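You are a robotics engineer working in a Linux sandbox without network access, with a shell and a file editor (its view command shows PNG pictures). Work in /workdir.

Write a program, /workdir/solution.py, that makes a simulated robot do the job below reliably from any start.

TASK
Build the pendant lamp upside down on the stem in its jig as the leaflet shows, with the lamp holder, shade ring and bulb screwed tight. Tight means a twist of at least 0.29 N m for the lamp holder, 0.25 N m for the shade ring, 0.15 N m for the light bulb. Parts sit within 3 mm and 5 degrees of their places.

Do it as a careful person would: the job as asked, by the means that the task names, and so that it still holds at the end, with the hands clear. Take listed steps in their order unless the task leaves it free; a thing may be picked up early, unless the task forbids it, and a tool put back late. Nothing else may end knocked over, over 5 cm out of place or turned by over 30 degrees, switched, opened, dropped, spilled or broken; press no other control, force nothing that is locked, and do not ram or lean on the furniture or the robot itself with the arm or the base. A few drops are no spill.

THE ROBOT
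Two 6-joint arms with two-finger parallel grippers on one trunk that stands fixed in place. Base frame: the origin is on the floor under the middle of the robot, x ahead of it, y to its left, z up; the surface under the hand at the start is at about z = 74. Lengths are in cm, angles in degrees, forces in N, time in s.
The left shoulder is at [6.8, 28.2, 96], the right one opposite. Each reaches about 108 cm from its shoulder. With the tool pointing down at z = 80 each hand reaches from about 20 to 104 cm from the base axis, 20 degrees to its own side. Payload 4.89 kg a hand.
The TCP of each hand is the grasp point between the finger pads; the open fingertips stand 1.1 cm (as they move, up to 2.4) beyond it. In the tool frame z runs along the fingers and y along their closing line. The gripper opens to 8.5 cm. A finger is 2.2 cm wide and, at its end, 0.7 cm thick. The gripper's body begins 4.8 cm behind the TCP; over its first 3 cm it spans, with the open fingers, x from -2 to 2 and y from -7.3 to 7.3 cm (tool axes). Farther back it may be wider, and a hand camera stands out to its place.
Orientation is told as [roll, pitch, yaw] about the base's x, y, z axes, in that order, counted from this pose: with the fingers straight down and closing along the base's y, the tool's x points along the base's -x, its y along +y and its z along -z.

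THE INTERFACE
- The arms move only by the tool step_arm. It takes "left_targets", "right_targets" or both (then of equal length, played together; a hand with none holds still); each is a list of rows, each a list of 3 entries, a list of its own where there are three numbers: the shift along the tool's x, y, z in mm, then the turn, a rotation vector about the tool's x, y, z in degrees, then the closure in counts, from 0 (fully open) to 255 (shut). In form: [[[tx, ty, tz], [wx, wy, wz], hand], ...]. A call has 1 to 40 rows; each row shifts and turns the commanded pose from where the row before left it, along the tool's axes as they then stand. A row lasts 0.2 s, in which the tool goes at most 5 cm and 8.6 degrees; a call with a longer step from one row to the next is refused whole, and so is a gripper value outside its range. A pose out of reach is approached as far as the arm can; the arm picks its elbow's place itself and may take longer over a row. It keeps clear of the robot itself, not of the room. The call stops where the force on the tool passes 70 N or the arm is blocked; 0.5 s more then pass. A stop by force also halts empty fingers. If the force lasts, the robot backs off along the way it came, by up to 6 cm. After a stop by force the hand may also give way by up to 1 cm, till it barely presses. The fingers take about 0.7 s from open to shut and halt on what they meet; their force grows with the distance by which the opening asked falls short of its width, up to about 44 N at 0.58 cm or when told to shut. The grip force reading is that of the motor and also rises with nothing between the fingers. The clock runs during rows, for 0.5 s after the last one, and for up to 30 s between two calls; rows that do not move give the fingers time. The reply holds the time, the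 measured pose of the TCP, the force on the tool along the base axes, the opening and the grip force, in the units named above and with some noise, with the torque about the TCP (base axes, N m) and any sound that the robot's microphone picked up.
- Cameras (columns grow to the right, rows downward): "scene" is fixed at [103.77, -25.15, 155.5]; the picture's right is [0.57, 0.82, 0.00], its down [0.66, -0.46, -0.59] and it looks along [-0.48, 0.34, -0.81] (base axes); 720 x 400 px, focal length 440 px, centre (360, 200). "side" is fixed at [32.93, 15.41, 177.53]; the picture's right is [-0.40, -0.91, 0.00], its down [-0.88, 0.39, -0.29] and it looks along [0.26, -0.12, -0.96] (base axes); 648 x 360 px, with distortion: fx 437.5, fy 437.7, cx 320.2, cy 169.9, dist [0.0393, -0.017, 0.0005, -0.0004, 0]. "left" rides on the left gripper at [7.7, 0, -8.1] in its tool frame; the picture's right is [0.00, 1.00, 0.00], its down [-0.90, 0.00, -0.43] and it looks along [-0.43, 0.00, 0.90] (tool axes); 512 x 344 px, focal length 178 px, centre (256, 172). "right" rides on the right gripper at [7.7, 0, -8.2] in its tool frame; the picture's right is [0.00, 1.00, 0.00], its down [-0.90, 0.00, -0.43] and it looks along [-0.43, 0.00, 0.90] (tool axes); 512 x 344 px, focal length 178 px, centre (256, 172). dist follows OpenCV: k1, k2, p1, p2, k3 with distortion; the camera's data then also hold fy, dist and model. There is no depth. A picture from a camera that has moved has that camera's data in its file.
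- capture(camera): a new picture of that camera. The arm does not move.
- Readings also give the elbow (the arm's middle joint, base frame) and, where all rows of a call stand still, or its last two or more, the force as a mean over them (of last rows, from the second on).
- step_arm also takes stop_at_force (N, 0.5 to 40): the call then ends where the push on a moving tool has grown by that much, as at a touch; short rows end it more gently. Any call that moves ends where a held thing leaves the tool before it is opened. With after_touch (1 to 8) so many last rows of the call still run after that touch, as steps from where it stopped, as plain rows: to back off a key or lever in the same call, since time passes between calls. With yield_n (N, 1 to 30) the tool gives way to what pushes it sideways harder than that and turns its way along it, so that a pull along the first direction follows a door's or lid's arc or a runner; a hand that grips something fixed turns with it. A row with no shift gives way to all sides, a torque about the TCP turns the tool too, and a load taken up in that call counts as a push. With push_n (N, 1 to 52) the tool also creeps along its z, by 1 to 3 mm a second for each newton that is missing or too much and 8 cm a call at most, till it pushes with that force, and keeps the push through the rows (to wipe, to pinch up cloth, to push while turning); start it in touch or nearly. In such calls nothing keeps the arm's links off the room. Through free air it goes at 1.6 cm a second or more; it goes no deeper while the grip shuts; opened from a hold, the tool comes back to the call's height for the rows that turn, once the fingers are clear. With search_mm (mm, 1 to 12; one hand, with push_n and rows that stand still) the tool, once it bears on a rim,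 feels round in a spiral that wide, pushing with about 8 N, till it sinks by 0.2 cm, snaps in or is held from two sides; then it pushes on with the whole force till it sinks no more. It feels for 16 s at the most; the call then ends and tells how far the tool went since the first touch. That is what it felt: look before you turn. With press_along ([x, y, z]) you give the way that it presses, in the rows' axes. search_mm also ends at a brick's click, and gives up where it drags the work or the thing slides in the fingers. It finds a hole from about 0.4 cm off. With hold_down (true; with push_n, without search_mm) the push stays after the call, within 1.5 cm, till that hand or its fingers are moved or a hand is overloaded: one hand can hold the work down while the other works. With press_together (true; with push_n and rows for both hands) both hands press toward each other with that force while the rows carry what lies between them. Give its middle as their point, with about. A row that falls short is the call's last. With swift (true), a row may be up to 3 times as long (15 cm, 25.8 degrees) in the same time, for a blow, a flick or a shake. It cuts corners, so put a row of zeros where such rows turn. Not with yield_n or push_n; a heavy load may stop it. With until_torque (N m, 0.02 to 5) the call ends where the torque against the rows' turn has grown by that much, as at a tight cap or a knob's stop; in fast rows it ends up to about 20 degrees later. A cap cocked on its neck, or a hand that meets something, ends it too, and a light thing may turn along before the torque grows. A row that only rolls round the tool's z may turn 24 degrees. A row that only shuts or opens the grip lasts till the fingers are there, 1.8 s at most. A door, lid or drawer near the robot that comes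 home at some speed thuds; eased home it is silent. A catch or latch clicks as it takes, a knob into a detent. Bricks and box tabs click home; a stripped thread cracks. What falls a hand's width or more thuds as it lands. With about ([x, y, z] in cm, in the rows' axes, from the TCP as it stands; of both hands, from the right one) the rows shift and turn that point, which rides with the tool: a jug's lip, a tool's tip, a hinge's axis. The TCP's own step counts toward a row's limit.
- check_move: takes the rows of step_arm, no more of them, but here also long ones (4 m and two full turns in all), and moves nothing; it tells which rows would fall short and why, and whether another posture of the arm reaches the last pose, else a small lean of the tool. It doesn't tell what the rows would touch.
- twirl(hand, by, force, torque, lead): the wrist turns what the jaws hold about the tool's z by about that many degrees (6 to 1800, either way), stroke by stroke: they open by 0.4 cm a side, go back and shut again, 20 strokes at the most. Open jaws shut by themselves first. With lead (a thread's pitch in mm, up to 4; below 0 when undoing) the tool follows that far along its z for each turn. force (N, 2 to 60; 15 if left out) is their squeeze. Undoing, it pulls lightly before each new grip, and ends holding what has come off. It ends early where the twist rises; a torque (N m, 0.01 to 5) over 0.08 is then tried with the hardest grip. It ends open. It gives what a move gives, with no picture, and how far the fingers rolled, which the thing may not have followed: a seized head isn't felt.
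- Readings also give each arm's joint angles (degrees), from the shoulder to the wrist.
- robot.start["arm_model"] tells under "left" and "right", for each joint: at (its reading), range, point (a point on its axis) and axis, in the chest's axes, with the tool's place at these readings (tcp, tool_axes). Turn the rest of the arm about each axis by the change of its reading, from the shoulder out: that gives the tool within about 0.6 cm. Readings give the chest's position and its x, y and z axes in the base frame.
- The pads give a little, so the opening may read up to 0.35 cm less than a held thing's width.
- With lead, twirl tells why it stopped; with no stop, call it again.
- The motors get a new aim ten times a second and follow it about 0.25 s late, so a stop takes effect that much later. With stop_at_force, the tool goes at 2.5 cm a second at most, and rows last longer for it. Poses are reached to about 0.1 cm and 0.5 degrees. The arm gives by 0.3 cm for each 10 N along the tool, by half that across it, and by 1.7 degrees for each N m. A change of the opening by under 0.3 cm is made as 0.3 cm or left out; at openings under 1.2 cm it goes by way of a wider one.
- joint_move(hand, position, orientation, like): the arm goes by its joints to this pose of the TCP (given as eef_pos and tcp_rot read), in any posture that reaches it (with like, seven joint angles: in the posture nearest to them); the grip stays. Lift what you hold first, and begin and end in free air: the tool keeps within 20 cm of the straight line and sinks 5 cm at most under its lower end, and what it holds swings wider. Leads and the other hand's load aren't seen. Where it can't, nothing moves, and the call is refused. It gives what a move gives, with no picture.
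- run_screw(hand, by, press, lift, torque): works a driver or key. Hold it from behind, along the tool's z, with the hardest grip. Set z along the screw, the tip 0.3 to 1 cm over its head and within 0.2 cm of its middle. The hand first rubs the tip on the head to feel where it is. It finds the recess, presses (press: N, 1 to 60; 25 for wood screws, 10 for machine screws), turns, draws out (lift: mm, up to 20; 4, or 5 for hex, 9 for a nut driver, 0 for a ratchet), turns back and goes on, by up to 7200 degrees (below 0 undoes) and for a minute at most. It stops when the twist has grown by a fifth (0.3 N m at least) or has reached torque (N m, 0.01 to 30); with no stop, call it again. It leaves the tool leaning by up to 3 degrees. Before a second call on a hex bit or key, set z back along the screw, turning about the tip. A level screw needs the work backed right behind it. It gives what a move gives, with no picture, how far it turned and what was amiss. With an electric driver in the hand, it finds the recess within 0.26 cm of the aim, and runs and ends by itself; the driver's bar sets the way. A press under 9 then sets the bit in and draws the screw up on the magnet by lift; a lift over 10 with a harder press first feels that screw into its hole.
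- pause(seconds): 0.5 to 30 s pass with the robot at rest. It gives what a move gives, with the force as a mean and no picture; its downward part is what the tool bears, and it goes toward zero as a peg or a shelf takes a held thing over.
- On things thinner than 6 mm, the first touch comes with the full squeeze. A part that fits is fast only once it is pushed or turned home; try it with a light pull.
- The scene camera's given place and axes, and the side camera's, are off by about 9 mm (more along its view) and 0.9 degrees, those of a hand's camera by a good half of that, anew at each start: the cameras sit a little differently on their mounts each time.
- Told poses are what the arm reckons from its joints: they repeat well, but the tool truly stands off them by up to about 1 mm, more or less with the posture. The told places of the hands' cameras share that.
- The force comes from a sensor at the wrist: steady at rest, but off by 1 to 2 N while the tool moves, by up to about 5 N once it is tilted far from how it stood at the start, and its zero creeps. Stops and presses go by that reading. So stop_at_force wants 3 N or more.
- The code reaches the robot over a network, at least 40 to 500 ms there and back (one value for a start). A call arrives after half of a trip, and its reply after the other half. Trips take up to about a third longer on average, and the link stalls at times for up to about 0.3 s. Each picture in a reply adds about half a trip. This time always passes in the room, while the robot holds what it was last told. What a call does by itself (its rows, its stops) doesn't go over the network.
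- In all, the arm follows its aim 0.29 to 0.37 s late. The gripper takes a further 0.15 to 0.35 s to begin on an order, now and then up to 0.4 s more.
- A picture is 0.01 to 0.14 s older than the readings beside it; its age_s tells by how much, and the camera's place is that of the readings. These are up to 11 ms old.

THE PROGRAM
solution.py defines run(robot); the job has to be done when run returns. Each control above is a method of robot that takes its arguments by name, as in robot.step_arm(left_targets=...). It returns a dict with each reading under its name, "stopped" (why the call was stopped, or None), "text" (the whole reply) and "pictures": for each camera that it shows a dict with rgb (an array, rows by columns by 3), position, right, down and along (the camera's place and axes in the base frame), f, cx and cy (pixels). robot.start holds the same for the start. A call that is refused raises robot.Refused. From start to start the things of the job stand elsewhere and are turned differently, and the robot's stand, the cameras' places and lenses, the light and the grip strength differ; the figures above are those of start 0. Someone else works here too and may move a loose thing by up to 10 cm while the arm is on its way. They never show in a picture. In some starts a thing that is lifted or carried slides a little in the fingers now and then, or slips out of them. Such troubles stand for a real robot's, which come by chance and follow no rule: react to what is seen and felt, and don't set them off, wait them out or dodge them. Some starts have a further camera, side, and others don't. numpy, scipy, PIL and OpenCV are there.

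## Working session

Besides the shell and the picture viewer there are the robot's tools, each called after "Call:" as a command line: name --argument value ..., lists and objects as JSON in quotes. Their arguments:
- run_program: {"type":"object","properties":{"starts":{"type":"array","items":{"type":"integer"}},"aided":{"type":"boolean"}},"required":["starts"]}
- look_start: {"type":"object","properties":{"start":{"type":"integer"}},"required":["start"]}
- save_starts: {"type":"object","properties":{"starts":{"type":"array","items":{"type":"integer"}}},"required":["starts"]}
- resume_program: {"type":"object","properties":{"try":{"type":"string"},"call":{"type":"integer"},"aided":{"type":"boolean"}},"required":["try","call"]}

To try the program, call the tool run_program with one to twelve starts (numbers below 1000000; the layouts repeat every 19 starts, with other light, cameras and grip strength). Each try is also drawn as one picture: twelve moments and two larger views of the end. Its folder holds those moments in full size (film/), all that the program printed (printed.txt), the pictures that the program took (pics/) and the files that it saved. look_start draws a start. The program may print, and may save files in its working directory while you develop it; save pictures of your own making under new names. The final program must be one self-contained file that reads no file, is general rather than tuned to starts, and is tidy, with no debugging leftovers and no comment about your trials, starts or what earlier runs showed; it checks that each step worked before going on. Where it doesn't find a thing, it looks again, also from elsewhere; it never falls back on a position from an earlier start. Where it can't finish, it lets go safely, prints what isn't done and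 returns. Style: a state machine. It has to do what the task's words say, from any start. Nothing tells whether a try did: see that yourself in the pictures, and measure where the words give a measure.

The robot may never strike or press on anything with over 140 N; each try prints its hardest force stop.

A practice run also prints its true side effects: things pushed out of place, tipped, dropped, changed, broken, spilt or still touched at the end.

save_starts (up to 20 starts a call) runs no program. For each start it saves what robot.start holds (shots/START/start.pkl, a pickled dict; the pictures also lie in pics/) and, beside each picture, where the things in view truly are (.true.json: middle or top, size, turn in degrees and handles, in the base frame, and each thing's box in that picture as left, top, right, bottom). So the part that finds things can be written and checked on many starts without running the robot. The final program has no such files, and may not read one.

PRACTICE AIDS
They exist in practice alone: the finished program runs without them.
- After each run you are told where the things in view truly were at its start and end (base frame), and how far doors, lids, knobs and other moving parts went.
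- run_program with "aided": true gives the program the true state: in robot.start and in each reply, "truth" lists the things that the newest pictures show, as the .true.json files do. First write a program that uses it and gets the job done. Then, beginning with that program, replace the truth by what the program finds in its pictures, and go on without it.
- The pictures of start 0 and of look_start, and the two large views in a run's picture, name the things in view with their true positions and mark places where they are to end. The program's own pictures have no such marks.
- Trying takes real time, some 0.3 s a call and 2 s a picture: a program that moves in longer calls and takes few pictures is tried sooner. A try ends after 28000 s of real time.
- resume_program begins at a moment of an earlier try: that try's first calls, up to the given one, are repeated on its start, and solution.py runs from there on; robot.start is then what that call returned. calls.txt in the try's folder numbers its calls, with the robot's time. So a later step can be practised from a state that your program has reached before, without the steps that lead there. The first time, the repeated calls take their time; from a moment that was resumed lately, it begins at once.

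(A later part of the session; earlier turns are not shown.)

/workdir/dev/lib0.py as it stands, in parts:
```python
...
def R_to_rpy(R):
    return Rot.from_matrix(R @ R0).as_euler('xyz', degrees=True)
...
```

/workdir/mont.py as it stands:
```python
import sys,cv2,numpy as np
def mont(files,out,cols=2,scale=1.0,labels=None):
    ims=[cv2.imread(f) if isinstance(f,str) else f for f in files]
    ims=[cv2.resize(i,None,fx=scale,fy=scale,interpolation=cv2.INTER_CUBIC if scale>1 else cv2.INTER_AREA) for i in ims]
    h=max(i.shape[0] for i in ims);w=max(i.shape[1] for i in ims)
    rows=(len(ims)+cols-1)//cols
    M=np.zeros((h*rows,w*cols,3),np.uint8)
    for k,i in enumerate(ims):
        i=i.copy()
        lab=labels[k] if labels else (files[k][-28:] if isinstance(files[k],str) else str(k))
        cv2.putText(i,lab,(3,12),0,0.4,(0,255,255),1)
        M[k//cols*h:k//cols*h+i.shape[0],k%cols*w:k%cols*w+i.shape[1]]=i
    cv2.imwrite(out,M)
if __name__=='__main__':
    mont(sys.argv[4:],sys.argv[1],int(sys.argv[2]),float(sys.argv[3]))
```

View /workdir/v/a.png

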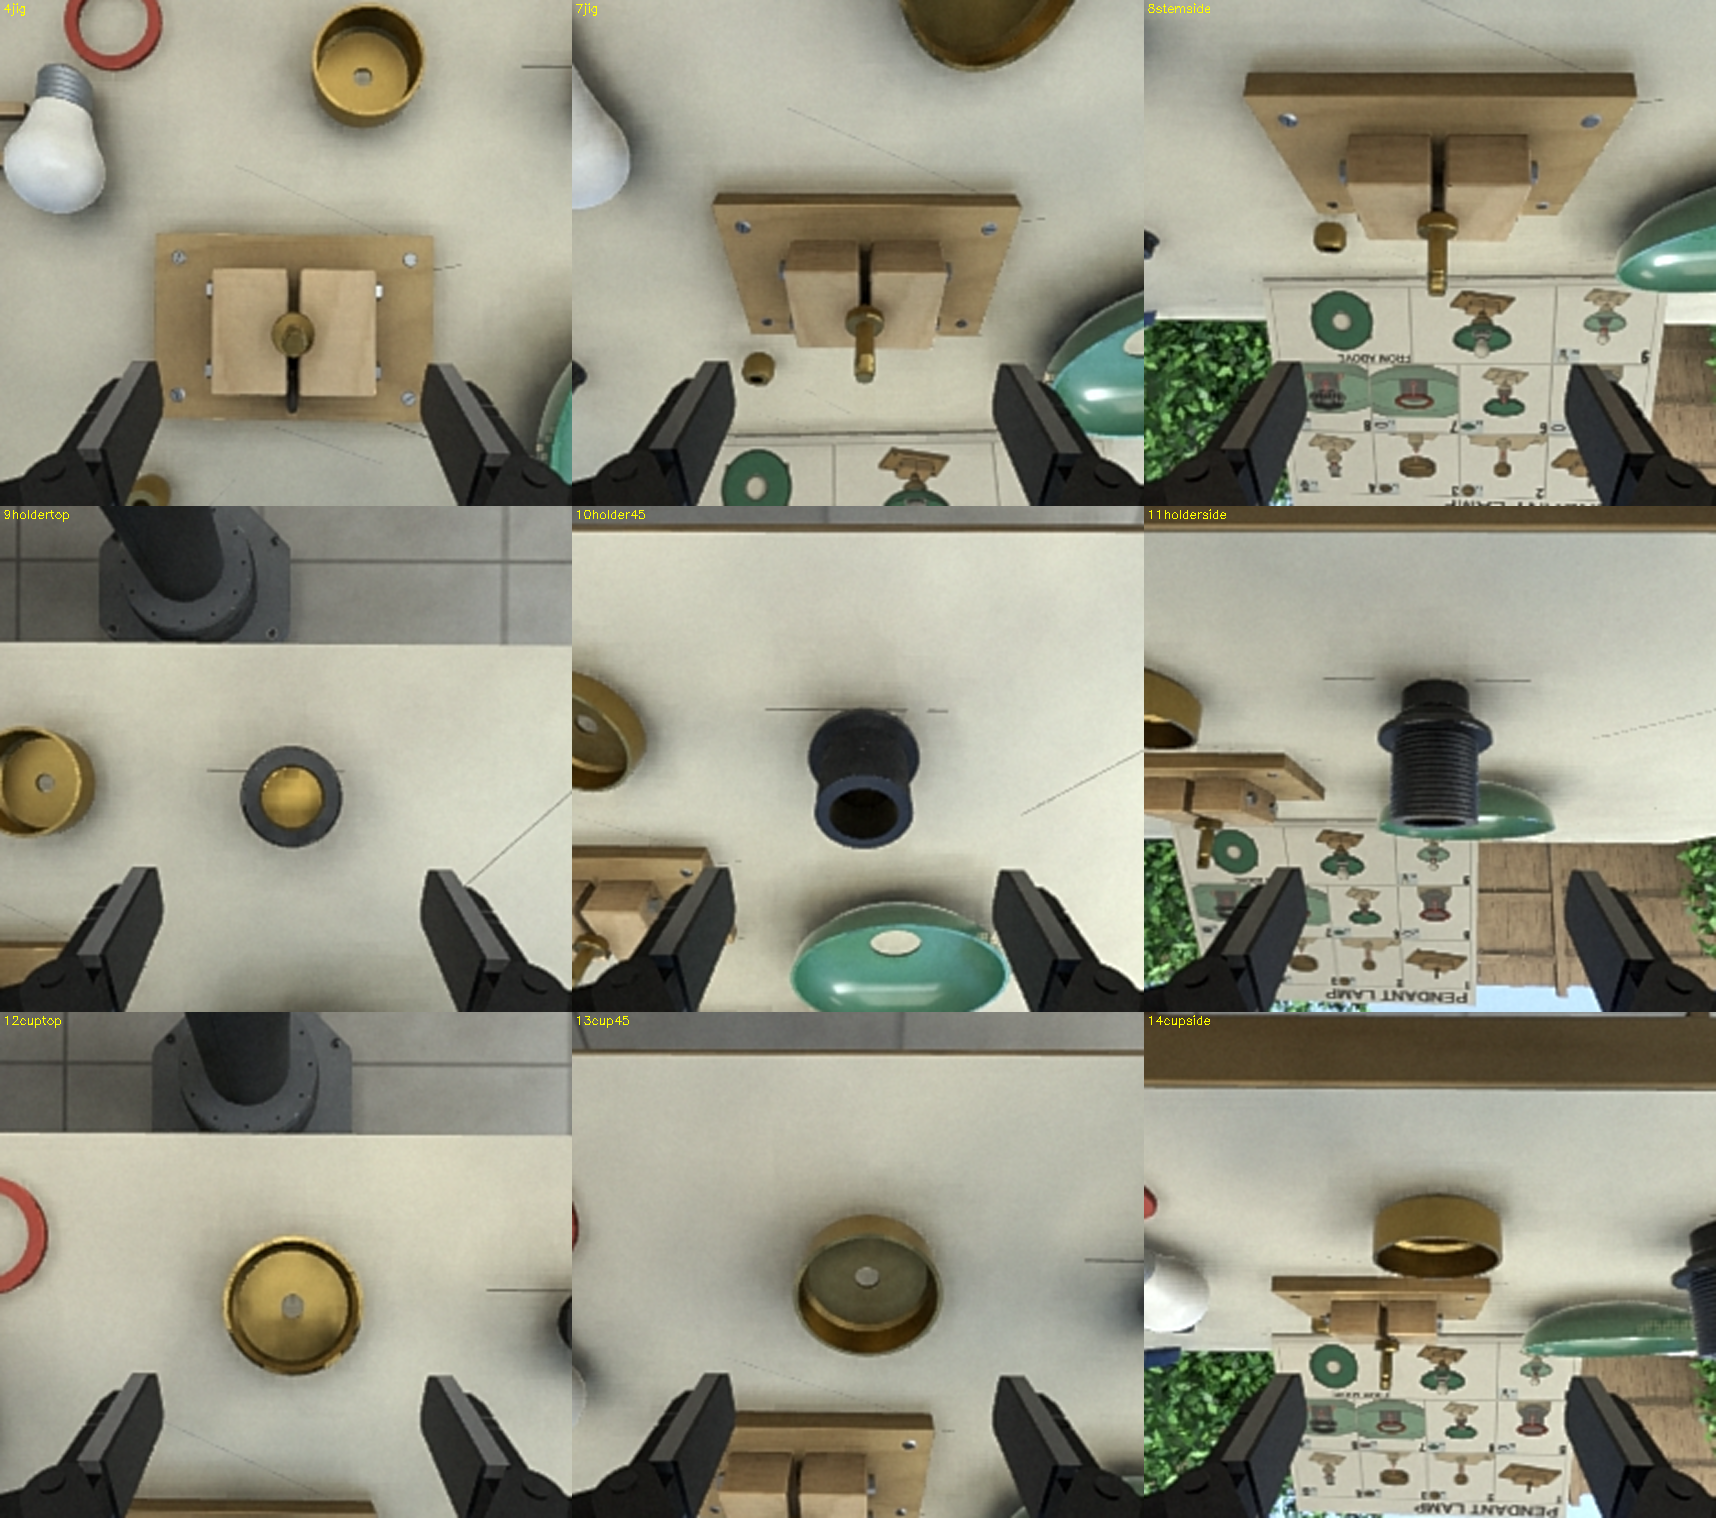

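View /workdir/v/b.png

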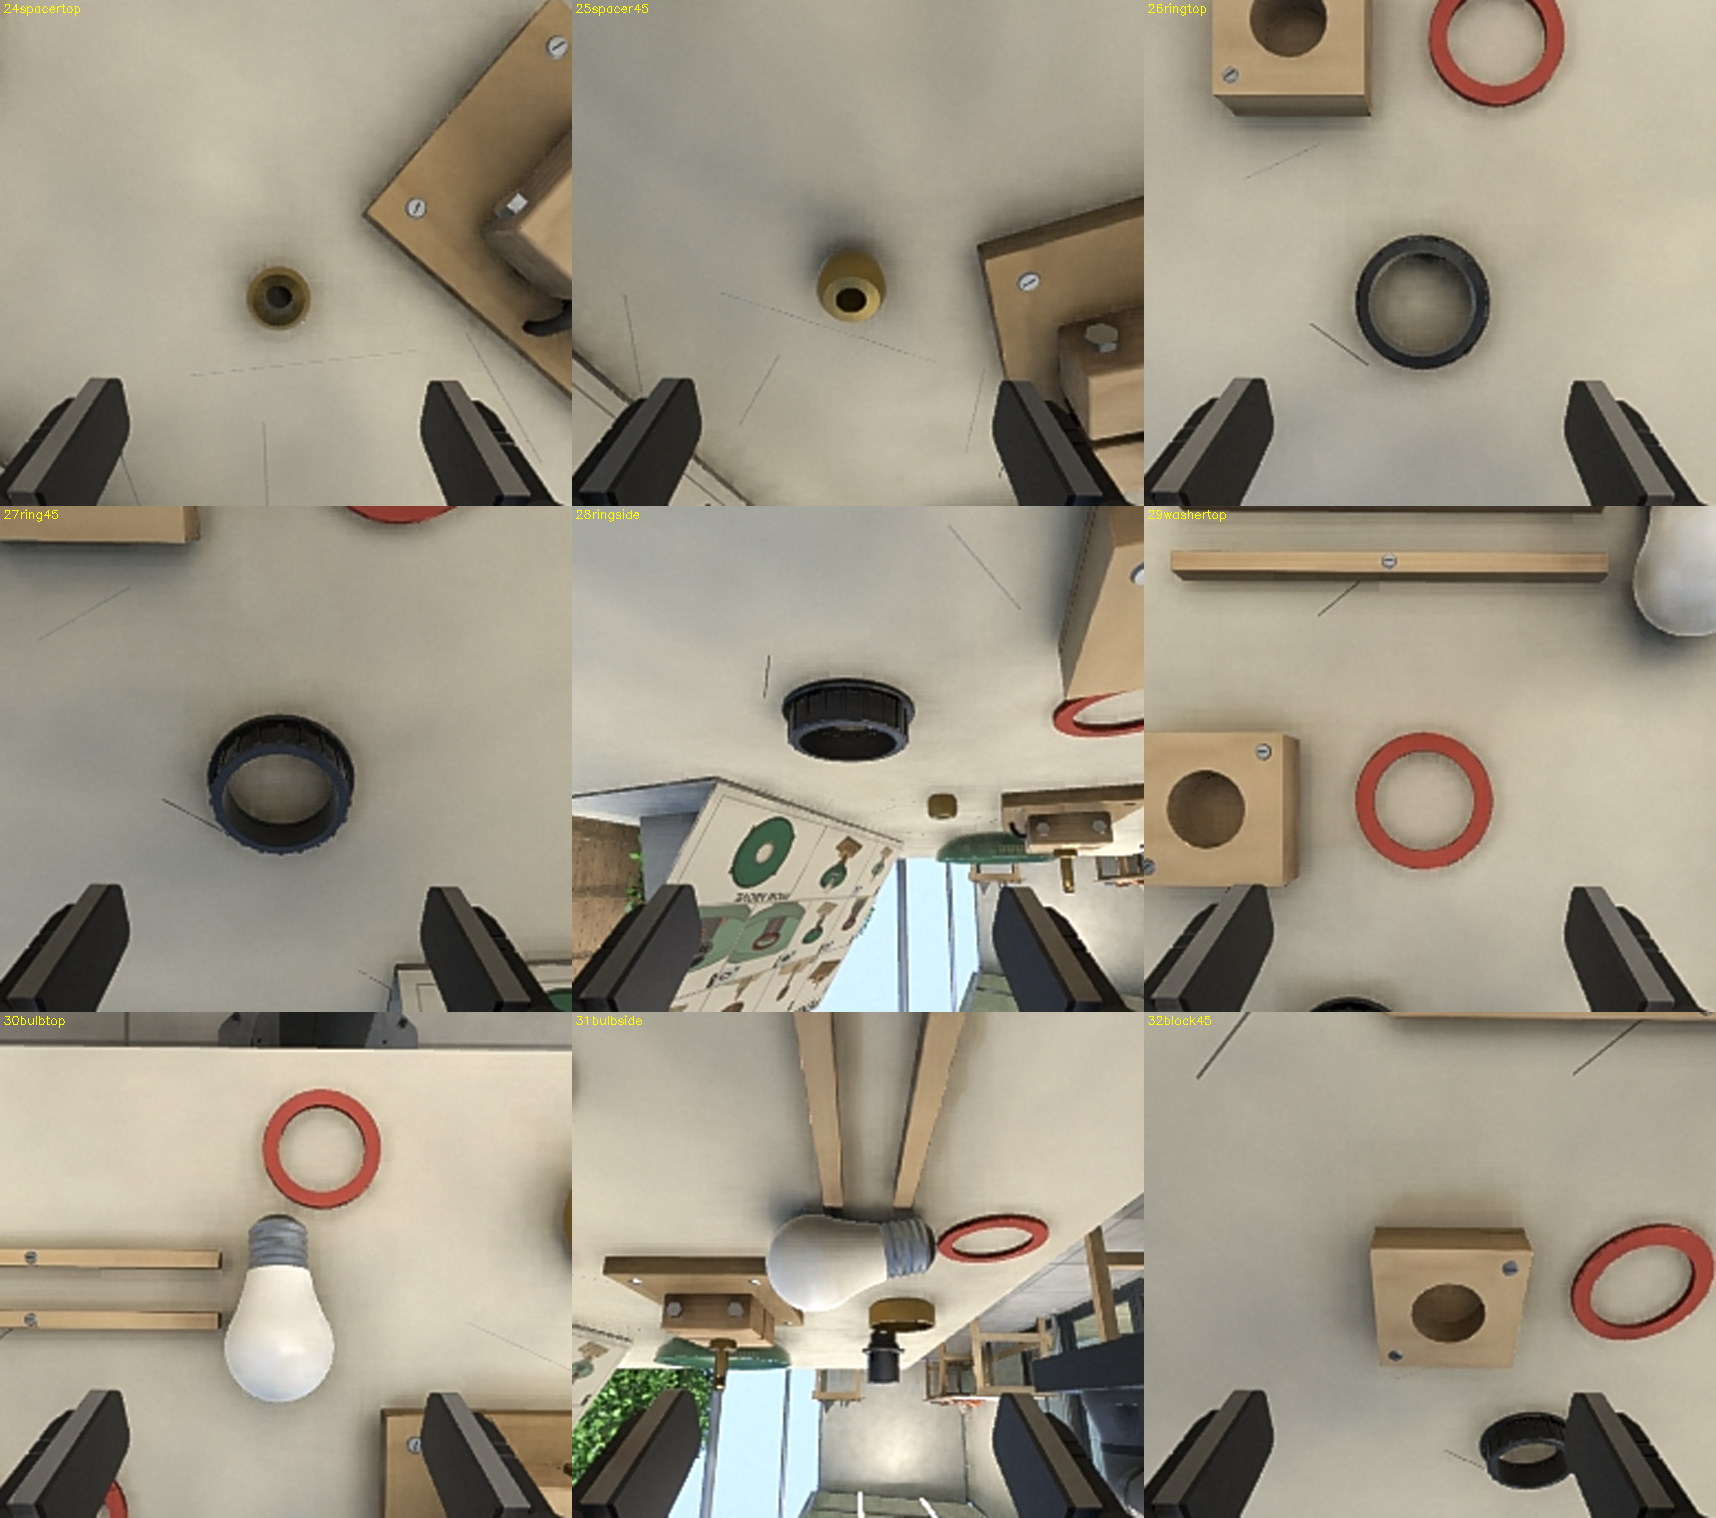

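View /workdir/v/c.png

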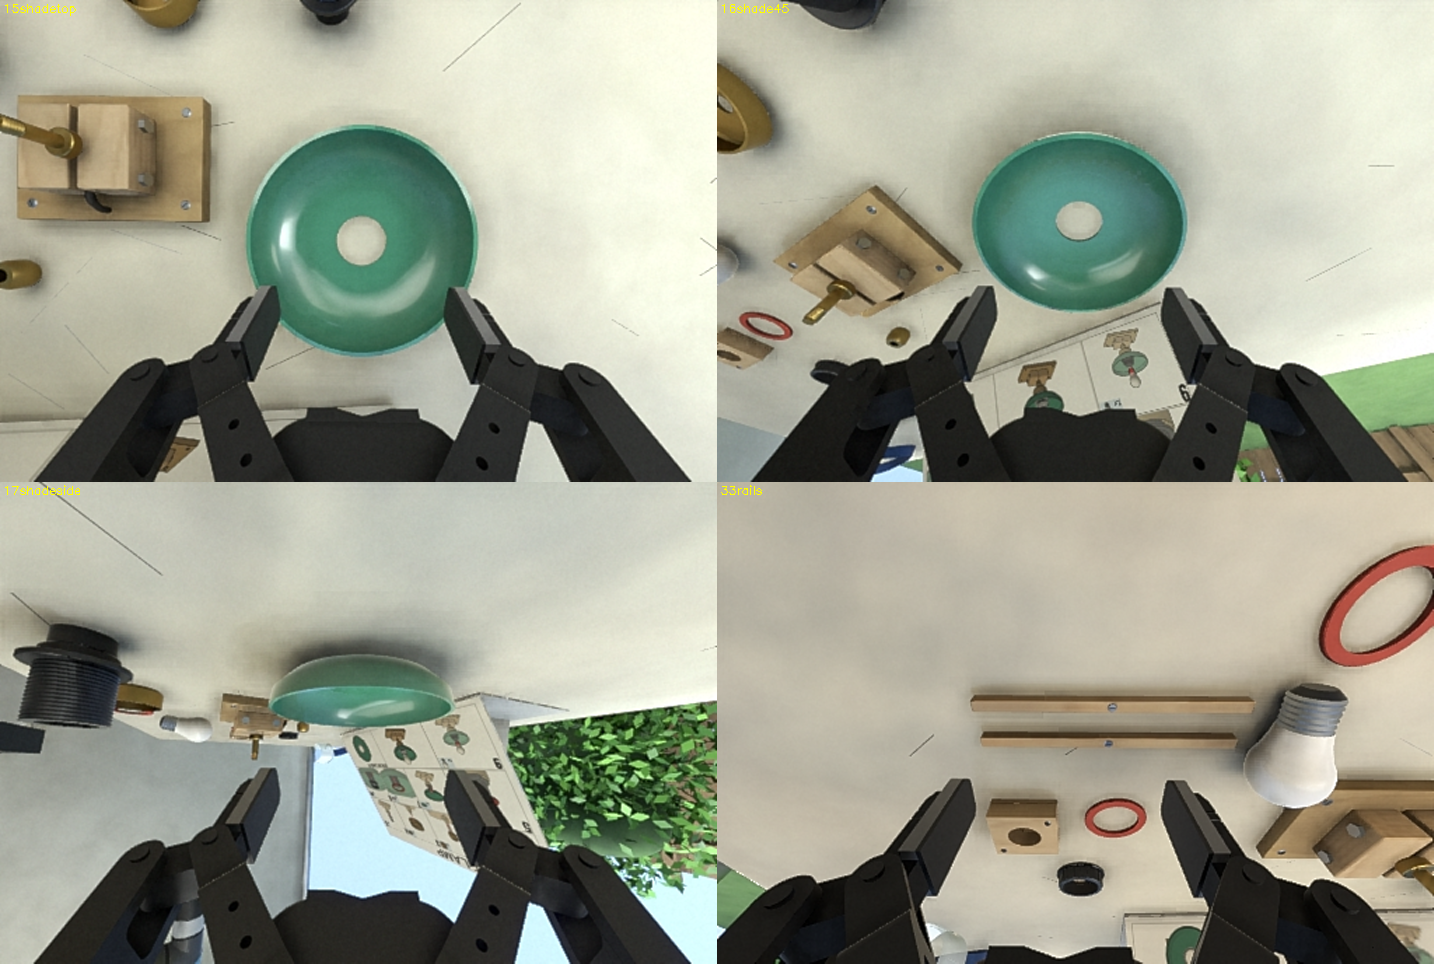

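```bash
cd /workdir; cat > dev/ba.py <<'E'
import pickle,cv2,numpy as np,sys
from scipy.spatial.transform import Rotation as Rot
from scipy.optimize import least_squares
def camR(p):
    R=np.column_stack([p['right'],p['down'],p['along']]); u,_,v=np.linalg.svd(R); return u@v
def ba(pics,freef=False):
    G=np.stack([cv2.cvtColor(p['rgb'],cv2.COLOR_RGB2GRAY) for p in pics])
    m=(np.percentile(G,70,axis=0)<90).astype(np.uint8); m[:195]=0
    mask=(1-cv2.dilate(m,np.ones((21,21),np.uint8)))*255
    sift=cv2.SIFT_create(contrastThreshold=0.015,enable_precise_upscale=True)
    F=[sift.detectAndCompute(g,mask) for g in G]
    bf=cv2.BFMatcher(); M=[]
    for i in range(len(pics)):
        for j in range(i):
            for a,b in bf.knnMatch(F[i][1],F[j][1],k=2):
                if a.distance<0.72*b.distance: M.append((i,j,*F[i][0][a.queryIdx].pt,*F[j][0][a.trainIdx].pt))
    M=np.array(M); I=M[:,0].astype(int);J=M[:,1].astype(int)
    Rs=np.stack([camR(p) for p in pics]);Ps=np.stack([p['position'] for p in pics])
    def res(x,full=False):
        f=177.7+(x[6] if freef else 0); k=x[7] if freef else 0
        R=Rs@Rot.from_rotvec(x[3:6],degrees=True).as_matrix(); P=Ps+Rs@x[:3]
        def ray(uv,I):
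            d=(uv-[255.5,171.5])/f; d=d*(1+k*(d**2).sum(1,keepdims=True))
            d=np.c_[d,np.ones(len(d))]; d/=np.linalg.norm(d,axis=1,keepdims=True); return np.einsum('nij,nj->ni',R[I],d)
        a=ray(M[:,2:4],I);b=ray(M[:,4:6],J);t=P[J]-P[I]
        n=np.cross(a,b); e=(n*t).sum(1)/np.sqrt((np.cross(t,a)**2).sum(1)+(np.cross(t,b)**2).sum(1))*f
        return e
    x=np.zeros(8)
    for s in (4,2,1,0.5,0.3):
        r=least_squares(lambda x:np.r_[res(x),x*0.01],x,loss='cauchy',f_scale=s); x=r.x
    e=res(x); print(len(M),(abs(e)<1).sum(),np.median(abs(e)),np.round(x,3), np.round(0.3*np.sqrt(np.diag(np.linalg.inv(r.jac.T@r.jac))),3))
    return x
if __name__=='__main__':
    L=pickle.load(open(sys.argv[1],'rb')); out={}
    for h in ('left','right'):
        pics=[l['pic'] for l in L if l['hand']==h]
        ba(pics,True); out[h]=ba(pics)[:6]
        l=[l for l in L if l['hand']==h]
        for q in l[:3]: print(np.round(q['pose'][1].T@(q['pic']['position']-q['pose'][0]),3), np.round(Rot.from_matrix(q['pose'][1].T@camR(q['pic'])).as_euler('zyx',degrees=True),2))
    pickle.dump(out,open('dev/cal0.pkl','wb'))
E
python3 dev/ba.py runs/003_start0/log.pkl; python3 - <<'E'
import pickle,numpy as np,sys
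sys.path.insert(0,'dev')
from lib0 import *
from ba import camR
for i in range(0,19,3):
    s=pickle.load(open(f'shots/{i}/start.pkl','rb'))
    for h in ('left','right'):
        m=s['arm_model'][h]; R=np.array(m['tool_axes']).T; p=s['pictures'][h]
        print(i,h,np.round(R.T@(p['position']-s[h+'_eef_pos']),3),np.round((R.T@camR(p)).T.ravel(),4))
E
```

```text
2268 2268 5.412422049964529e-07 [   0.     0.    -0.     0.     0.    -0.  -177.7   -0. ] [3.0e+01 3.0e+01 3.0e+01 3.0e+01 3.0e+01 3.0e+01 2.6e-02 0.0e+00]
2268 791 8.85001086182653 [-0.04   0.011 -1.11   0.446 -0.611 -0.407  0.     0.   ] [2.5e-02 2.8e-02 3.8e-02 5.1e-02 4.2e-02 3.7e-02 3.0e+01 3.0e+01]
[ 7.672  0.037 -8.102] [ 9.000e+01 -2.548e+01 -4.000e-02]
[ 7.659 -0.01  -8.074] [ 9.004e+01 -2.552e+01 -6.000e-02]
[ 7.676 -0.037 -8.079] [ 8.999e+01 -2.550e+01 -4.000e-02]
1199 1199 1.1185081846617616e-06 [   0.     0.     0.     0.     0.     0.  -177.7    0. ] [30.    30.    30.    30.    30.    30.     0.035 30.   ]
1199 378 12.735766101021474 [ 0.184 -0.234  0.427  0.291  0.136 -0.412  0.     0.   ] [2.6e-02 2.2e-02 6.4e-02 4.0e-02 4.3e-02 4.2e-02 3.0e+01 3.0e+01]
[ 7.709 -0.093 -8.095] [ 8.994e+01 -2.546e+01  1.000e-02]
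[ 7.646 -0.06  -8.136] [ 89.96 -25.49   0.  ]
[ 7.574 -0.011 -8.129] [ 8.994e+01 -2.547e+01 -3.000e-02]
0 left [ 7.669 -0.024 -8.102] [ 5.000e-04  1.000e+00  1.000e-04 -9.025e-01  5.000e-04 -4.306e-01
 -4.306e-01  1.000e-04  9.025e-01]
0 right [ 7.601e+00 -7.000e-03 -8.089e+00] [ 2.000e-04  1.000e+00  0.000e+00 -9.025e-01  2.000e-04 -4.307e-01
 -4.307e-01  1.000e-04  9.025e-01]
3 left [ 7.7   -0.017 -8.1  ] [ 2.000e-04  1.000e+00 -1.500e-03 -9.015e-01 -4.000e-04 -4.328e-01
 -4.328e-01  1.500e-03  9.015e-01]
3 right [ 7.667 -0.048 -8.113] [ 5.000e-04  1.000e+00 -1.700e-03 -9.015e-01 -3.000e-04 -4.327e-01
 -4.327e-01  1.800e-03  9.015e-01]
6 left [ 7.669 -0.01  -8.121] [-1.600e-03  1.000e+00  8.000e-04 -9.031e-01 -1.100e-03 -4.294e-01
 -4.294e-01 -1.400e-03  9.031e-01]
6 right [ 7.64   0.043 -8.12 ] [-1.700e-03  1.000e+00  8.000e-04 -9.031e-01 -1.200e-03 -4.295e-01
 -4.295e-01 -1.400e-03  9.031e-01]
9 left [ 7.648  0.023 -8.092] [ 5.000e-04  1.000e+00 -2.000e-04 -9.028e-01  4.000e-04 -4.300e-01
 -4.300e-01  4.000e-04  9.028e-01]
9 right [ 7.661  0.058 -8.099] [ 3.000e-04  1.000e+00 -2.000e-04 -9.027e-01  2.000e-04 -4.303e-01
 -4.303e-01  3.000e-04  9.027e-01]
12 left [ 7.708e+00 -1.000e-03 -8.082e+00] [-1.200e-03  1.000e+00 -4.000e-04 -9.031e-01 -1.200e-03 -4.295e-01
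 -4.295e-01 -1.000e-04  9.031e-01]
12 right [ 7.734 -0.078 -8.096] [-1.300e-03  1.000e+00 -3.000e-04 -9.030e-01 -1.300e-03 -4.297e-01
 -4.297e-01 -3.000e-04  9.030e-01]
15 left [ 7.717  0.02  -8.113] [-9.000e-04  1.000e+00 -4.000e-04 -9.032e-01 -9.000e-04 -4.291e-01
 -4.291e-01 -0.000e+00  9.032e-01]
15 right [ 7.763  0.    -8.098] [-7.000e-04  1.000e+00 -5.000e-04 -9.033e-01 -9.000e-04 -4.290e-01
 -4.290e-01  2.000e-04  9.033e-01]
18 left [ 7.701  0.01  -8.098] [ 1.000e-03  1.000e+00  7.000e-04 -9.032e-01  1.200e-03 -4.293e-01
 -4.293e-01 -2.000e-04  9.032e-01]
18 right [ 7.744 -0.022 -8.117] [ 6.000e-04  1.000e+00  9.000e-04 -9.032e-01  1.000e-03 -4.292e-01
 -4.292e-01 -5.000e-04  9.032e-01]
```

```bash
cd /workdir; python3 - <<'E'
import pickle,numpy as np,sys
sys.path.insert(0,'dev')
from lib0 import *
from ba import camR
L=pickle.load(open('runs/003_start0/log.pkl','rb'))
for q in L:
    p,R=q['pose']
    print(q['hand'],q['tag'],np.round(p,1),np.round(R_to_rpy(R)),np.round(R.T@(q['pic']['position']-p),3), np.round(Rot.from_matrix(R.T@camR(q['pic'])).as_euler('zyx',degrees=True),2), 'base',np.round(q['pic']['position']-p-R@[7.66,0,-8.1],3))
E
```

```text
left jig [60.1  5.3 91.7] [ -0.  10. -80.] [ 7.672  0.037 -8.102] [ 9.000e+01 -2.548e+01 -4.000e-02] base [0.035 0.018 0.004]
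left jig [60.   5.1 91.8] [  0.  10. -40.] [ 7.659 -0.01  -8.074] [ 9.004e+01 -2.552e+01 -6.000e-02] base [-0.009 -0.006 -0.026]
left jig [60.   5.  91.7] [ 0. 10. -0.] [ 7.676 -0.037 -8.079] [ 8.999e+01 -2.550e+01 -4.000e-02] base [-0.019 -0.037 -0.018]
left jig [60.   4.9 91.8] [ 0. 10. 40.] [ 7.669e+00 -8.000e-03 -8.083e+00] [ 8.998e+01 -2.547e+01  7.000e-02] base [-0.004 -0.014 -0.016]
left jig [63.5  5.  84.4] [-0. 25.  0.] [ 7.658 -0.022 -8.1  ] [ 8.994e+01 -2.549e+01 -5.000e-02] base [ 0.002 -0.022 -0.   ]
left jig [57.6  0.4 90.7] [20.  0.  0.] [ 7.675 -0.034 -8.143] [ 8.998e+01 -2.547e+01  1.000e-02] base [-0.015 -0.046  0.028]
left jig [57.6  9.6 90.8] [-20.   0.   0.] [ 7.681e+00  3.000e-03 -8.052e+00] [ 9.004e+01 -2.556e+01  3.000e-02] base [-0.021 -0.014 -0.046]
left jig [57.4  5.  85.4] [ -0. -20.  -0.] [ 7.705 -0.012 -8.101] [ 9.001e+01 -2.553e+01 -3.000e-02] base [-0.043 -0.012 -0.014]
left stemside [56.9  5.  86.4] [  0. -50.  -0.] [ 7.736e+00  1.000e-03 -8.115e+00] [ 8.997e+01 -2.550e+01 -5.000e-02] base [-0.06   0.001 -0.048]
left holdertop [52.1 22.6 84.4] [ 0. 25. -0.] [ 7.66  -0.012 -8.115] [ 8.994e+01 -2.550e+01  3.000e-02] base [ 0.006 -0.012  0.014]
left holder45 [48.5 22.6 84.5] [  0. -15.   0.] [ 7.704  0.    -8.11 ] [ 90.02 -25.5   -0.  ] base [-0.045  0.    -0.001]
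left holderside [44.2 22.7 83.4] [  0. -52.  -0.] [ 7.735 -0.049 -8.096] [ 9.000e+01 -2.552e+01 -4.000e-02] base [-0.043 -0.049 -0.061]
left cuptop [51.4  8.7 80.4] [ 0. 25. -0.] [ 7.657 -0.022 -8.123] [ 8.995e+01 -2.547e+01 -3.000e-02] base [ 0.012 -0.022  0.019]
left cup45 [49.   8.7 80.8] [ -0. -10.  -0.] [ 7.697 -0.054 -8.101] [ 89.92 -25.47  -0.09] base [-0.037 -0.054 -0.005]
left cupside [43.6  8.7 82.5] [ -0. -52.   0.] [ 7.728e+00 -1.000e-03 -8.137e+00] [ 9.000e+01 -2.548e+01 -1.000e-02] base [-0.071 -0.001 -0.031]
left shadetop [71.8 25.4 83.4] [ 0. 25.  0.] [ 7.666 -0.027 -8.098] [ 8.996e+01 -2.555e+01 -2.000e-02] base [-0.006 -0.027  0.   ]
left shade45 [66.8 26.4 85.8] [ -0. -10. -30.] [ 7.672 -0.026 -8.101] [ 9.000e+01 -2.552e+01 -2.000e-02] base [-0.024 -0.017 -0.001]
left shadeside [63.  34.5 83.8] [ -0. -55. -60.] [ 7.724 -0.011 -8.103] [ 8.999e+01 -2.546e+01 -3.000e-02] base [-0.029  0.028 -0.051]
right jig [60.1  4.8 91.7] [-0. 10. 80.] [ 7.709 -0.093 -8.095] [ 8.994e+01 -2.546e+01  1.000e-02] base [ 0.083 -0.065  0.004]
right jig [60.1  4.8 91.8] [ 0. 10. 40.] [ 7.646 -0.06  -8.136] [ 89.96 -25.49   0.  ] base [ 0.054 -0.033  0.033]
right jig [59.9  5.  91.8] [-0. 10.  0.] [ 7.574 -0.011 -8.129] [ 8.994e+01 -2.547e+01 -3.000e-02] base [ 0.09  -0.011  0.015]
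right jig [60.   5.2 91.7] [ -0.  10. -40.] [ 7.61   0.043 -8.122] [ 8.994e+01 -2.548e+01 -2.000e-02] base [ 0.068 -0.002  0.013]
right jig [57.5  0.3 90.8] [20.  0. -0.] [ 7.593 -0.03  -8.084] [ 9.001e+01 -2.548e+01 -3.000e-02] base [ 0.067 -0.023 -0.025]
right jig [57.6  9.7 90.6] [-20.  -0.  -0.] [ 7.626 -0.033 -8.074] [ 8.992e+01 -2.549e+01 -1.000e-02] base [ 0.034 -0.04  -0.013]
right spacertop [73.8 -0.9 79.9] [-0. 20. 40.] [ 7.679 -0.059 -8.096] [ 8.993e+01 -2.553e+01  6.000e-02] base [ 0.024 -0.058  0.003]
right spacer45 [71.9 -1.9 80.1] [ -0. -10.  70.] [ 7.692 -0.114 -8.113] [ 8.996e+01 -2.553e+01 -3.000e-02] base [ 0.095 -0.071  0.008]
right ringtop [ 76.2 -20.   79.9] [-0. 25. -0.] [ 7.568 -0.032 -8.147] [ 8.994e+01 -2.554e+01 -4.000e-02] base [ 0.104 -0.032  0.003]
right ring45 [ 73.7 -20.1  80.2] [ -0. -10.   0.] [ 7.616 -0.023 -8.111] [ 9.004e+01 -2.556e+01  6.000e-02] base [ 0.042 -0.023  0.019]
right ringside [ 71.3 -24.1  82.4] [  0. -52.  70.] [ 7.711 -0.071 -8.1  ] [ 8.996e+01 -2.548e+01  1.000e-02] base [ 0.056 -0.054 -0.041]
right washertop [ 65.7 -17.2  79.8] [-0. 25. -0.] [ 7.607 -0.016 -8.118] [ 8.994e+01 -2.548e+01  1.000e-02] base [ 0.056 -0.017 -0.006]
right bulbtop [55.7 -7.3 82.3] [ 0. 25. -0.] [ 7.606e+00 -6.000e-03 -8.145e+00] [ 8.994e+01 -2.547e+01 -3.000e-02] base [ 0.068 -0.006  0.018]
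right bulbside [ 52.2 -13.6  83.6] [  0. -50.  90.] [ 7.719 -0.046 -8.142] [ 89.93 -25.53  -0.1 ] base [ 0.046 -0.07  -0.018]
right block45 [ 62.4 -26.   81.5] [ -0. -10.   0.] [ 7.605 -0.033 -8.105] [ 9.004e+01 -2.547e+01  1.000e-02] base [ 0.053 -0.033  0.014]
right rails [ 51.2 -21.   81.3] [ -0. -10.  -0.] [ 7.613 -0.015 -8.094] [ 9.000e+01 -2.552e+01 -6.000e-02] base [ 0.047 -0.015  0.002]
```

```bash
cd /workdir; cat > dev/geo.py <<'E'
"""offline multi-view edge fitting with free dimensions"""
import pickle,cv2,numpy as np,sys
from scipy.spatial.transform import Rotation as Rot
from scipy.optimize import least_squares
from scipy.ndimage import map_coordinates
def camR(p):
    R=np.column_stack([p['right'],p['down'],p['along']]); u,_,v=np.linalg.svd(R); return u@v
def rotv(v): return Rot.from_rotvec(v,degrees=True).as_matrix()
MOUNT_R=Rot.from_euler('zyx',[90,-25.5,0],degrees=True).as_matrix(); MOUNT_P=np.array([7.66,0,-8.1])
def gripmask(pics):
    G=np.stack([cv2.cvtColor(p['rgb'],cv2.COLOR_RGB2GRAY) for p in pics])
    m=(np.percentile(G,75,axis=0)<110).astype(np.uint8); m[:195]=0
    return cv2.dilate(m,np.ones((11,11),np.uint8))
def proj(R,p,P,f=177.7):
    c=(P-p)@R; return c[:,:2]/c[:,2:]*f+[255.5,171.5]
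class Lathe:
    def __init__(s,fn,step=0.02): s.fn=fn   # fn(par)->(origin,axisR,profile,crease idx)
    def inside(s,par):
        o,A,pr,cr=s.fn(par); pr=np.array(pr); z0=pr[:,1].min()
        m=np.zeros((int((pr[:,1].max()-z0)/0.01)+3,int(pr[:,0].max()/0.01)+3),np.uint8)
        cv2.fillPoly(m,[np.round((pr-[0,z0])/0.01+[0,1]).astype(np.int32)],1); m=cv2.erode(m,np.ones((3,3),np.uint8))
        def f(P):
            q=(P-o)@A; r=np.hypot(q[...,0],q[...,1])/0.01; z=(q[...,2]-z0)/0.01+1
            ok=(r<m.shape[1]-1)&(z>=0)&(z<m.shape[0]-1); out=np.zeros(r.shape,bool)
            out[ok]=m[np.round(z[ok]).astype(int),np.round(r[ok]).astype(int)]>0; return out
        return f
    def samples(s,par,cam):
        o,A,pr,cr=s.fn(par); pr=np.array(pr); c=(cam-o)@A; rc=np.hypot(c[0],c[1]); ph=np.arctan2(c[1],c[0]); S=[];T=[]
        for i in cr:
            n=int(max(16,pr[i,0]*20)); a=np.arange(n)*2*np.pi/n
            S+= [(i,0,x) for x in a]; T+=[(-np.sin(x),np.cos(x),0) for x in a]
        for i in range(len(pr)-1):
            d=pr[i+1]-pr[i]; L=np.hypot(*d)
            if L<1e-6 or abs(d[1])<1e-6: continue
            n=np.array([d[1],-d[0]])/L
            if n[0]<=0: continue
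            k=(n[0]*pr[i,0]+n[1]*(pr[i,1]-c[2]))/(n[0]*rc+1e-9)
            if abs(k)>=1: continue
            m=int(max(1,L*5))
            for sg in (1,-1):
                a=ph+sg*np.arccos(k)
                for t in (np.arange(m)+.5)/m:
                    S.append((i,t,a)); T.append((d[0]/L*np.cos(a),d[0]/L*np.sin(a),d[1]/L))
        return np.array(S),np.array(T)@A.T
    def points(s,par,S):
        o,A,pr,cr=s.fn(par); pr=np.array(pr); pr=np.r_[pr,pr[-1:]]; i=S[:,0].astype(int); q=pr[i]*(1-S[:,1:2])+pr[i+1]*S[:,1:2]
        return o+np.c_[q[:,0]*np.cos(S[:,2]),q[:,0]*np.sin(S[:,2]),q[:,1]]@A.T
class Box:
    def __init__(s,fn,edges='all'): s.fn=fn; s.e=edges # fn->(origin,A,lo,hi)
    def inside(s,par):
        o,A,lo,hi=s.fn(par)
        return lambda P:(((P-o)@A>np.array(lo)+.01)&((P-o)@A<np.array(hi)-.01)).all(-1)
    def samples(s,par,cam):
        o,A,lo,hi=s.fn(par); S=[];T=[]
        for ax in range(3):
            n=int(max(1,(hi[ax]-lo[ax])*2.5))
            for a in (0,1):
                for b in (0,1):
                    if ax!=2 and b==0 and s.e=='top': continue
                    for t in (np.arange(n)+.5)/n*.9+.05:
                        q=[a,b]; q.insert(ax,t); S.append(q); T.append(A[:,ax])
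        return np.array(S),np.array(T)
    def points(s,par,S):
        o,A,lo,hi=s.fn(par); return o+(np.array(lo)*(1-S)+np.array(hi)*S)@A.T
def find_edges(img,uv,n,rng):
    ts=np.arange(-rng-1.5,rng+1.51,0.25); t=np.c_[-n[:,1],n[:,0]]
    pr=0
    for o in (-1,0,1):
        q=uv[:,None]+ts[None,:,None]*n[:,None]+o*t[:,None]
        pr=pr+np.stack([map_coordinates(img[...,c],[q[...,1],q[...,0]],order=3,prefilter=False,mode='nearest') for c in range(3)],-1)/3
    g=np.linalg.norm(pr[:,4:]-pr[:,:-4],axis=2); ts=ts[2:-2]
    pk=np.zeros_like(g); pk[:,1:-1]=g[:,1:-1]*((g[:,1:-1]>=g[:,2:])&(g[:,1:-1]>g[:,:-2]))
    k=(pk*np.exp(-.5*(ts/(0.7*rng))**2)).argmax(1).clip(1,len(ts)-2); i=np.arange(len(k))
    a,b,c=g[i,k-1],g[i,k],g[i,k+1]; d=ts[k]+0.25*np.clip(.5*(a-c)/np.minimum(a-2*b+c,-1e-6),-1,1)
    return d,pk[i,k]
class Scene:
    def __init__(s,log,par,models,usetool=False):
        s.L=log; s.par=dict(par); s.models=models; s.usetool=usetool
        s.mask={h:gripmask([l['pic'] for l in log if l['hand']==h]) for h in set(l['hand'] for l in log)}
        for l in log:
            l['img']=l['pic']['rgb'].astype(np.float32); l['R0']=camR(l['pic']); l['p0']=np.array(l['pic']['position'])
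            if usetool: l['p0']=l['pose'][0]+l['R0']@MOUNT_R.T@MOUNT_P
    def cam(s,par,i):
        l=s.L[i]; c=par[l['hand']]; R=l['R0']@rotv(c[3:6]); p=l['p0']+l['R0']@c[:3]
        if l['hand']=='right' and 'roff' in par: p=p+par['roff']
        if 'v%d'%i in par: p=p+par['v%d'%i]
        return R,p
    def measure(s,names,views,rng,maxd=30):
        obs=[]; ins={k:m.inside(s.par) for k,m in s.models.items()}
        for i in views:
            R,p=s.cam(s.par,i)
            for nm in names:
                m=s.models[nm]; S,T=m.samples(s.par,p); P=m.points(s.par,S)
                if np.linalg.norm(P.mean(0)-p)>maxd or ((P-p)@R)[:,2].min()<3: continue
                uv=proj(R,p,P); ok=(uv>8).all(1)&(uv<[503,335]).all(1)
                ok[ok]&=s.mask[s.L[i]['hand']][uv[ok,1].astype(int),uv[ok,0].astype(int)]==0
                if ok.sum()<5: continue
                S,T,P,uv=S[ok],T[ok],P[ok],uv[ok]
                d=p-P; d/=np.linalg.norm(d,axis=1,keepdims=True)
                Q=P[:,None]+d[:,None]*np.r_[np.arange(.06,3,.06),np.arange(3,18,.2)][None,:,None]
                ok=np.ones(len(P),bool)
                for f in ins.values(): ok&=~f(Q).any(1)
                if ok.sum()<5: continue
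                S,T,P,uv=S[ok],T[ok],P[ok],uv[ok]
                t=proj(R,p,P+T*.01)-uv; t/=np.linalg.norm(t,axis=1,keepdims=True); n=np.c_[t[:,1],-t[:,0]]
                d,g=find_edges(s.L[i]['img'],uv,n,rng)
                obs.append(dict(i=i,nm=nm,S=S,n=n,q=uv+n*d[:,None],w=np.clip((g-6)/25,0,1),uv=uv,d=d))
        return obs
    def fit(s,names,views,free,rngs=(6,4,3,2,1.5),prior={},maxd=30):
        keys=list(free); sz=[np.size(s.par[k]) for k in keys]
        def unpack(x):
            par=dict(s.par); j=0
            for k,n in zip(keys,sz): par[k]=x[j:j+n] if np.ndim(s.par[k]) else x[j]; j+=n
            return par
        for rng in rngs:
            obs=s.measure(names,views,rng,maxd); x0=np.concatenate([np.ravel(s.par[k]) for k in keys]).astype(float)
            def res(x):
                par=unpack(x); out=[]; cams={i:s.cam(par,i) for i in views}
                for o in obs: out.append(((proj(*cams[o['i']],s.models[o['nm']].points(par,o['S']))-o['q'])*o['n']).sum(1)*o['w'])
                return np.concatenate(out)
            x=x0.copy()
            for it in range(4):
                r=res(x); J=np.stack([(res(x+1e-4*e)-r)/1e-4 for e in np.eye(len(x))],1)
                w=1/(1+(r/(0.25*rng))**2)
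                pw=np.concatenate([np.full(n,prior.get(k[0] if k[0]=='v' else k,0.0)) for k,n in zip(keys,sz)])
                x=x-np.linalg.solve((J.T*w)@J+np.eye(len(x))*1.0+np.diag(pw),(J.T*w)@r+pw*x)
            s.par=unpack(x)
        r=res(x); print('median',np.median(abs(r[r!=0])).round(3),'n',len(r),{k:np.round(s.par[k],3).tolist() for k in keys}); s.obs=obs
    def draw(s,i,names,sc=4,crop=True):
        obs=s.measure(names,[i],1.5,60); im=cv2.resize(s.L[i]['pic']['rgb'][...,::-1],None,fx=sc,fy=sc,interpolation=cv2.INTER_CUBIC)
        U=[]
        for o in obs:
            for u in o['uv']: cv2.circle(im,tuple(np.round((u+.5)*sc-.5).astype(int)),1,(255,0,255),-1); U.append(u)
        if crop:
            U=np.array(U); lo=np.maximum(U.min(0)-10,0).astype(int)*sc; hi=(U.max(0)+10).astype(int)*sc; im=im[lo[1]:hi[1],lo[0]:hi[0]]
        return im
E
cat > dev/fit0.py <<'E'
import sys; sys.path[:0]=['dev','.']
from geo import *
from mont import mont
L=pickle.load(open('runs/003_start0/log.pkl','rb'))
I=np.eye(3)
def Z(a): return rotv([0,0,a])
def o(p,k,z=74): return np.r_[p[k][:2],z]
par=dict(left=np.zeros(6),right=np.zeros(6),roff=np.zeros(3),jig=np.array([60.2,5,0.]),px=5.,py=7.5,pz=1.0,bx=3.0,by=3.8,bz=3.4,bg=.3,
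 w1=np.array([44.9,-5.4]),w2=np.array([62.2,-17.1]),wo=2.75,wi=2.05,wh=.4,cup=np.array([48,8.7]),co=2.9,ch=2.,ring=np.array([72.9,-20]),shade=np.array([68.4,25.4]),so=8.,sh=3.6,si=2.1)
def washer(k): return Lathe(lambda p:(o(p,k),I,[(p['wi'],0),(p['wo'],0),(p['wo'],p['wh']),(p['wi'],p['wh'])],[0,1,2,3]))
models=dict(plate=Box(lambda p:(o(p,'jig'),Z(p['jig'][2]),[-p['px'],-p['py'],0],[p['px'],p['py'],p['pz']])),
 b1=Box(lambda p:(o(p,'jig'),Z(p['jig'][2]),[-p['bx'],-p['by'],p['pz']],[p['bx'],-p['bg'],p['bz']])),
 b2=Box(lambda p:(o(p,'jig'),Z(p['jig'][2]),[-p['bx'],p['bg'],p['pz']],[p['bx'],p['by'],p['bz']])),
 w1=washer('w1'),w2=washer('w2'),
 cup=Lathe(lambda p:(o(p,'cup'),I,[(0,0),(p['co'],0),(p['co'],p['ch']),(0,p['ch'])],[1,2])))
if __name__=='__main__':
  s=Scene(L,par,models)
  V=range(len(L))
  s.fit(['w1','w2','cup'],V,['left','right'],rngs=(9,6,4,3,2),maxd=36)
  s.fit(['w1','w2','cup'],V,['left','right','w1','w2','cup','wo','wi','co','ch','wh'],rngs=(2,1.5),maxd=36)
  pickle.dump(s.par,open('dev/par0.pkl','wb'))
  mont([s.draw(i,['plate','b1','b2'],3) for i in (4,7,8,20)],'v/a.png',2)
E
time python3 dev/fit0.py
```

```text
median 0.595 n 7181 {'left': [-0.929, -0.307, -1.483, -0.464, 1.869, -0.773], 'right': [0.248, -0.158, 0.331, 0.455, 0.112, -0.43]}
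median 0.325 n 6934 {'left': [-0.555, -0.145, -1.201, 0.095, 0.603, -0.719], 'right': [0.28, -0.241, 0.452, 0.298, 0.022, -0.435], 'w1': [44.957, -5.369], 'w2': [62.222, -17.114], 'cup': [48.07, 8.647], 'wo': 2.741, 'wi': 2.01, 'co': 2.787, 'ch': 1.898, 'wh': 0.291}
real	0m7.823s
user	0m6.696s
sys	0m0.220s
```

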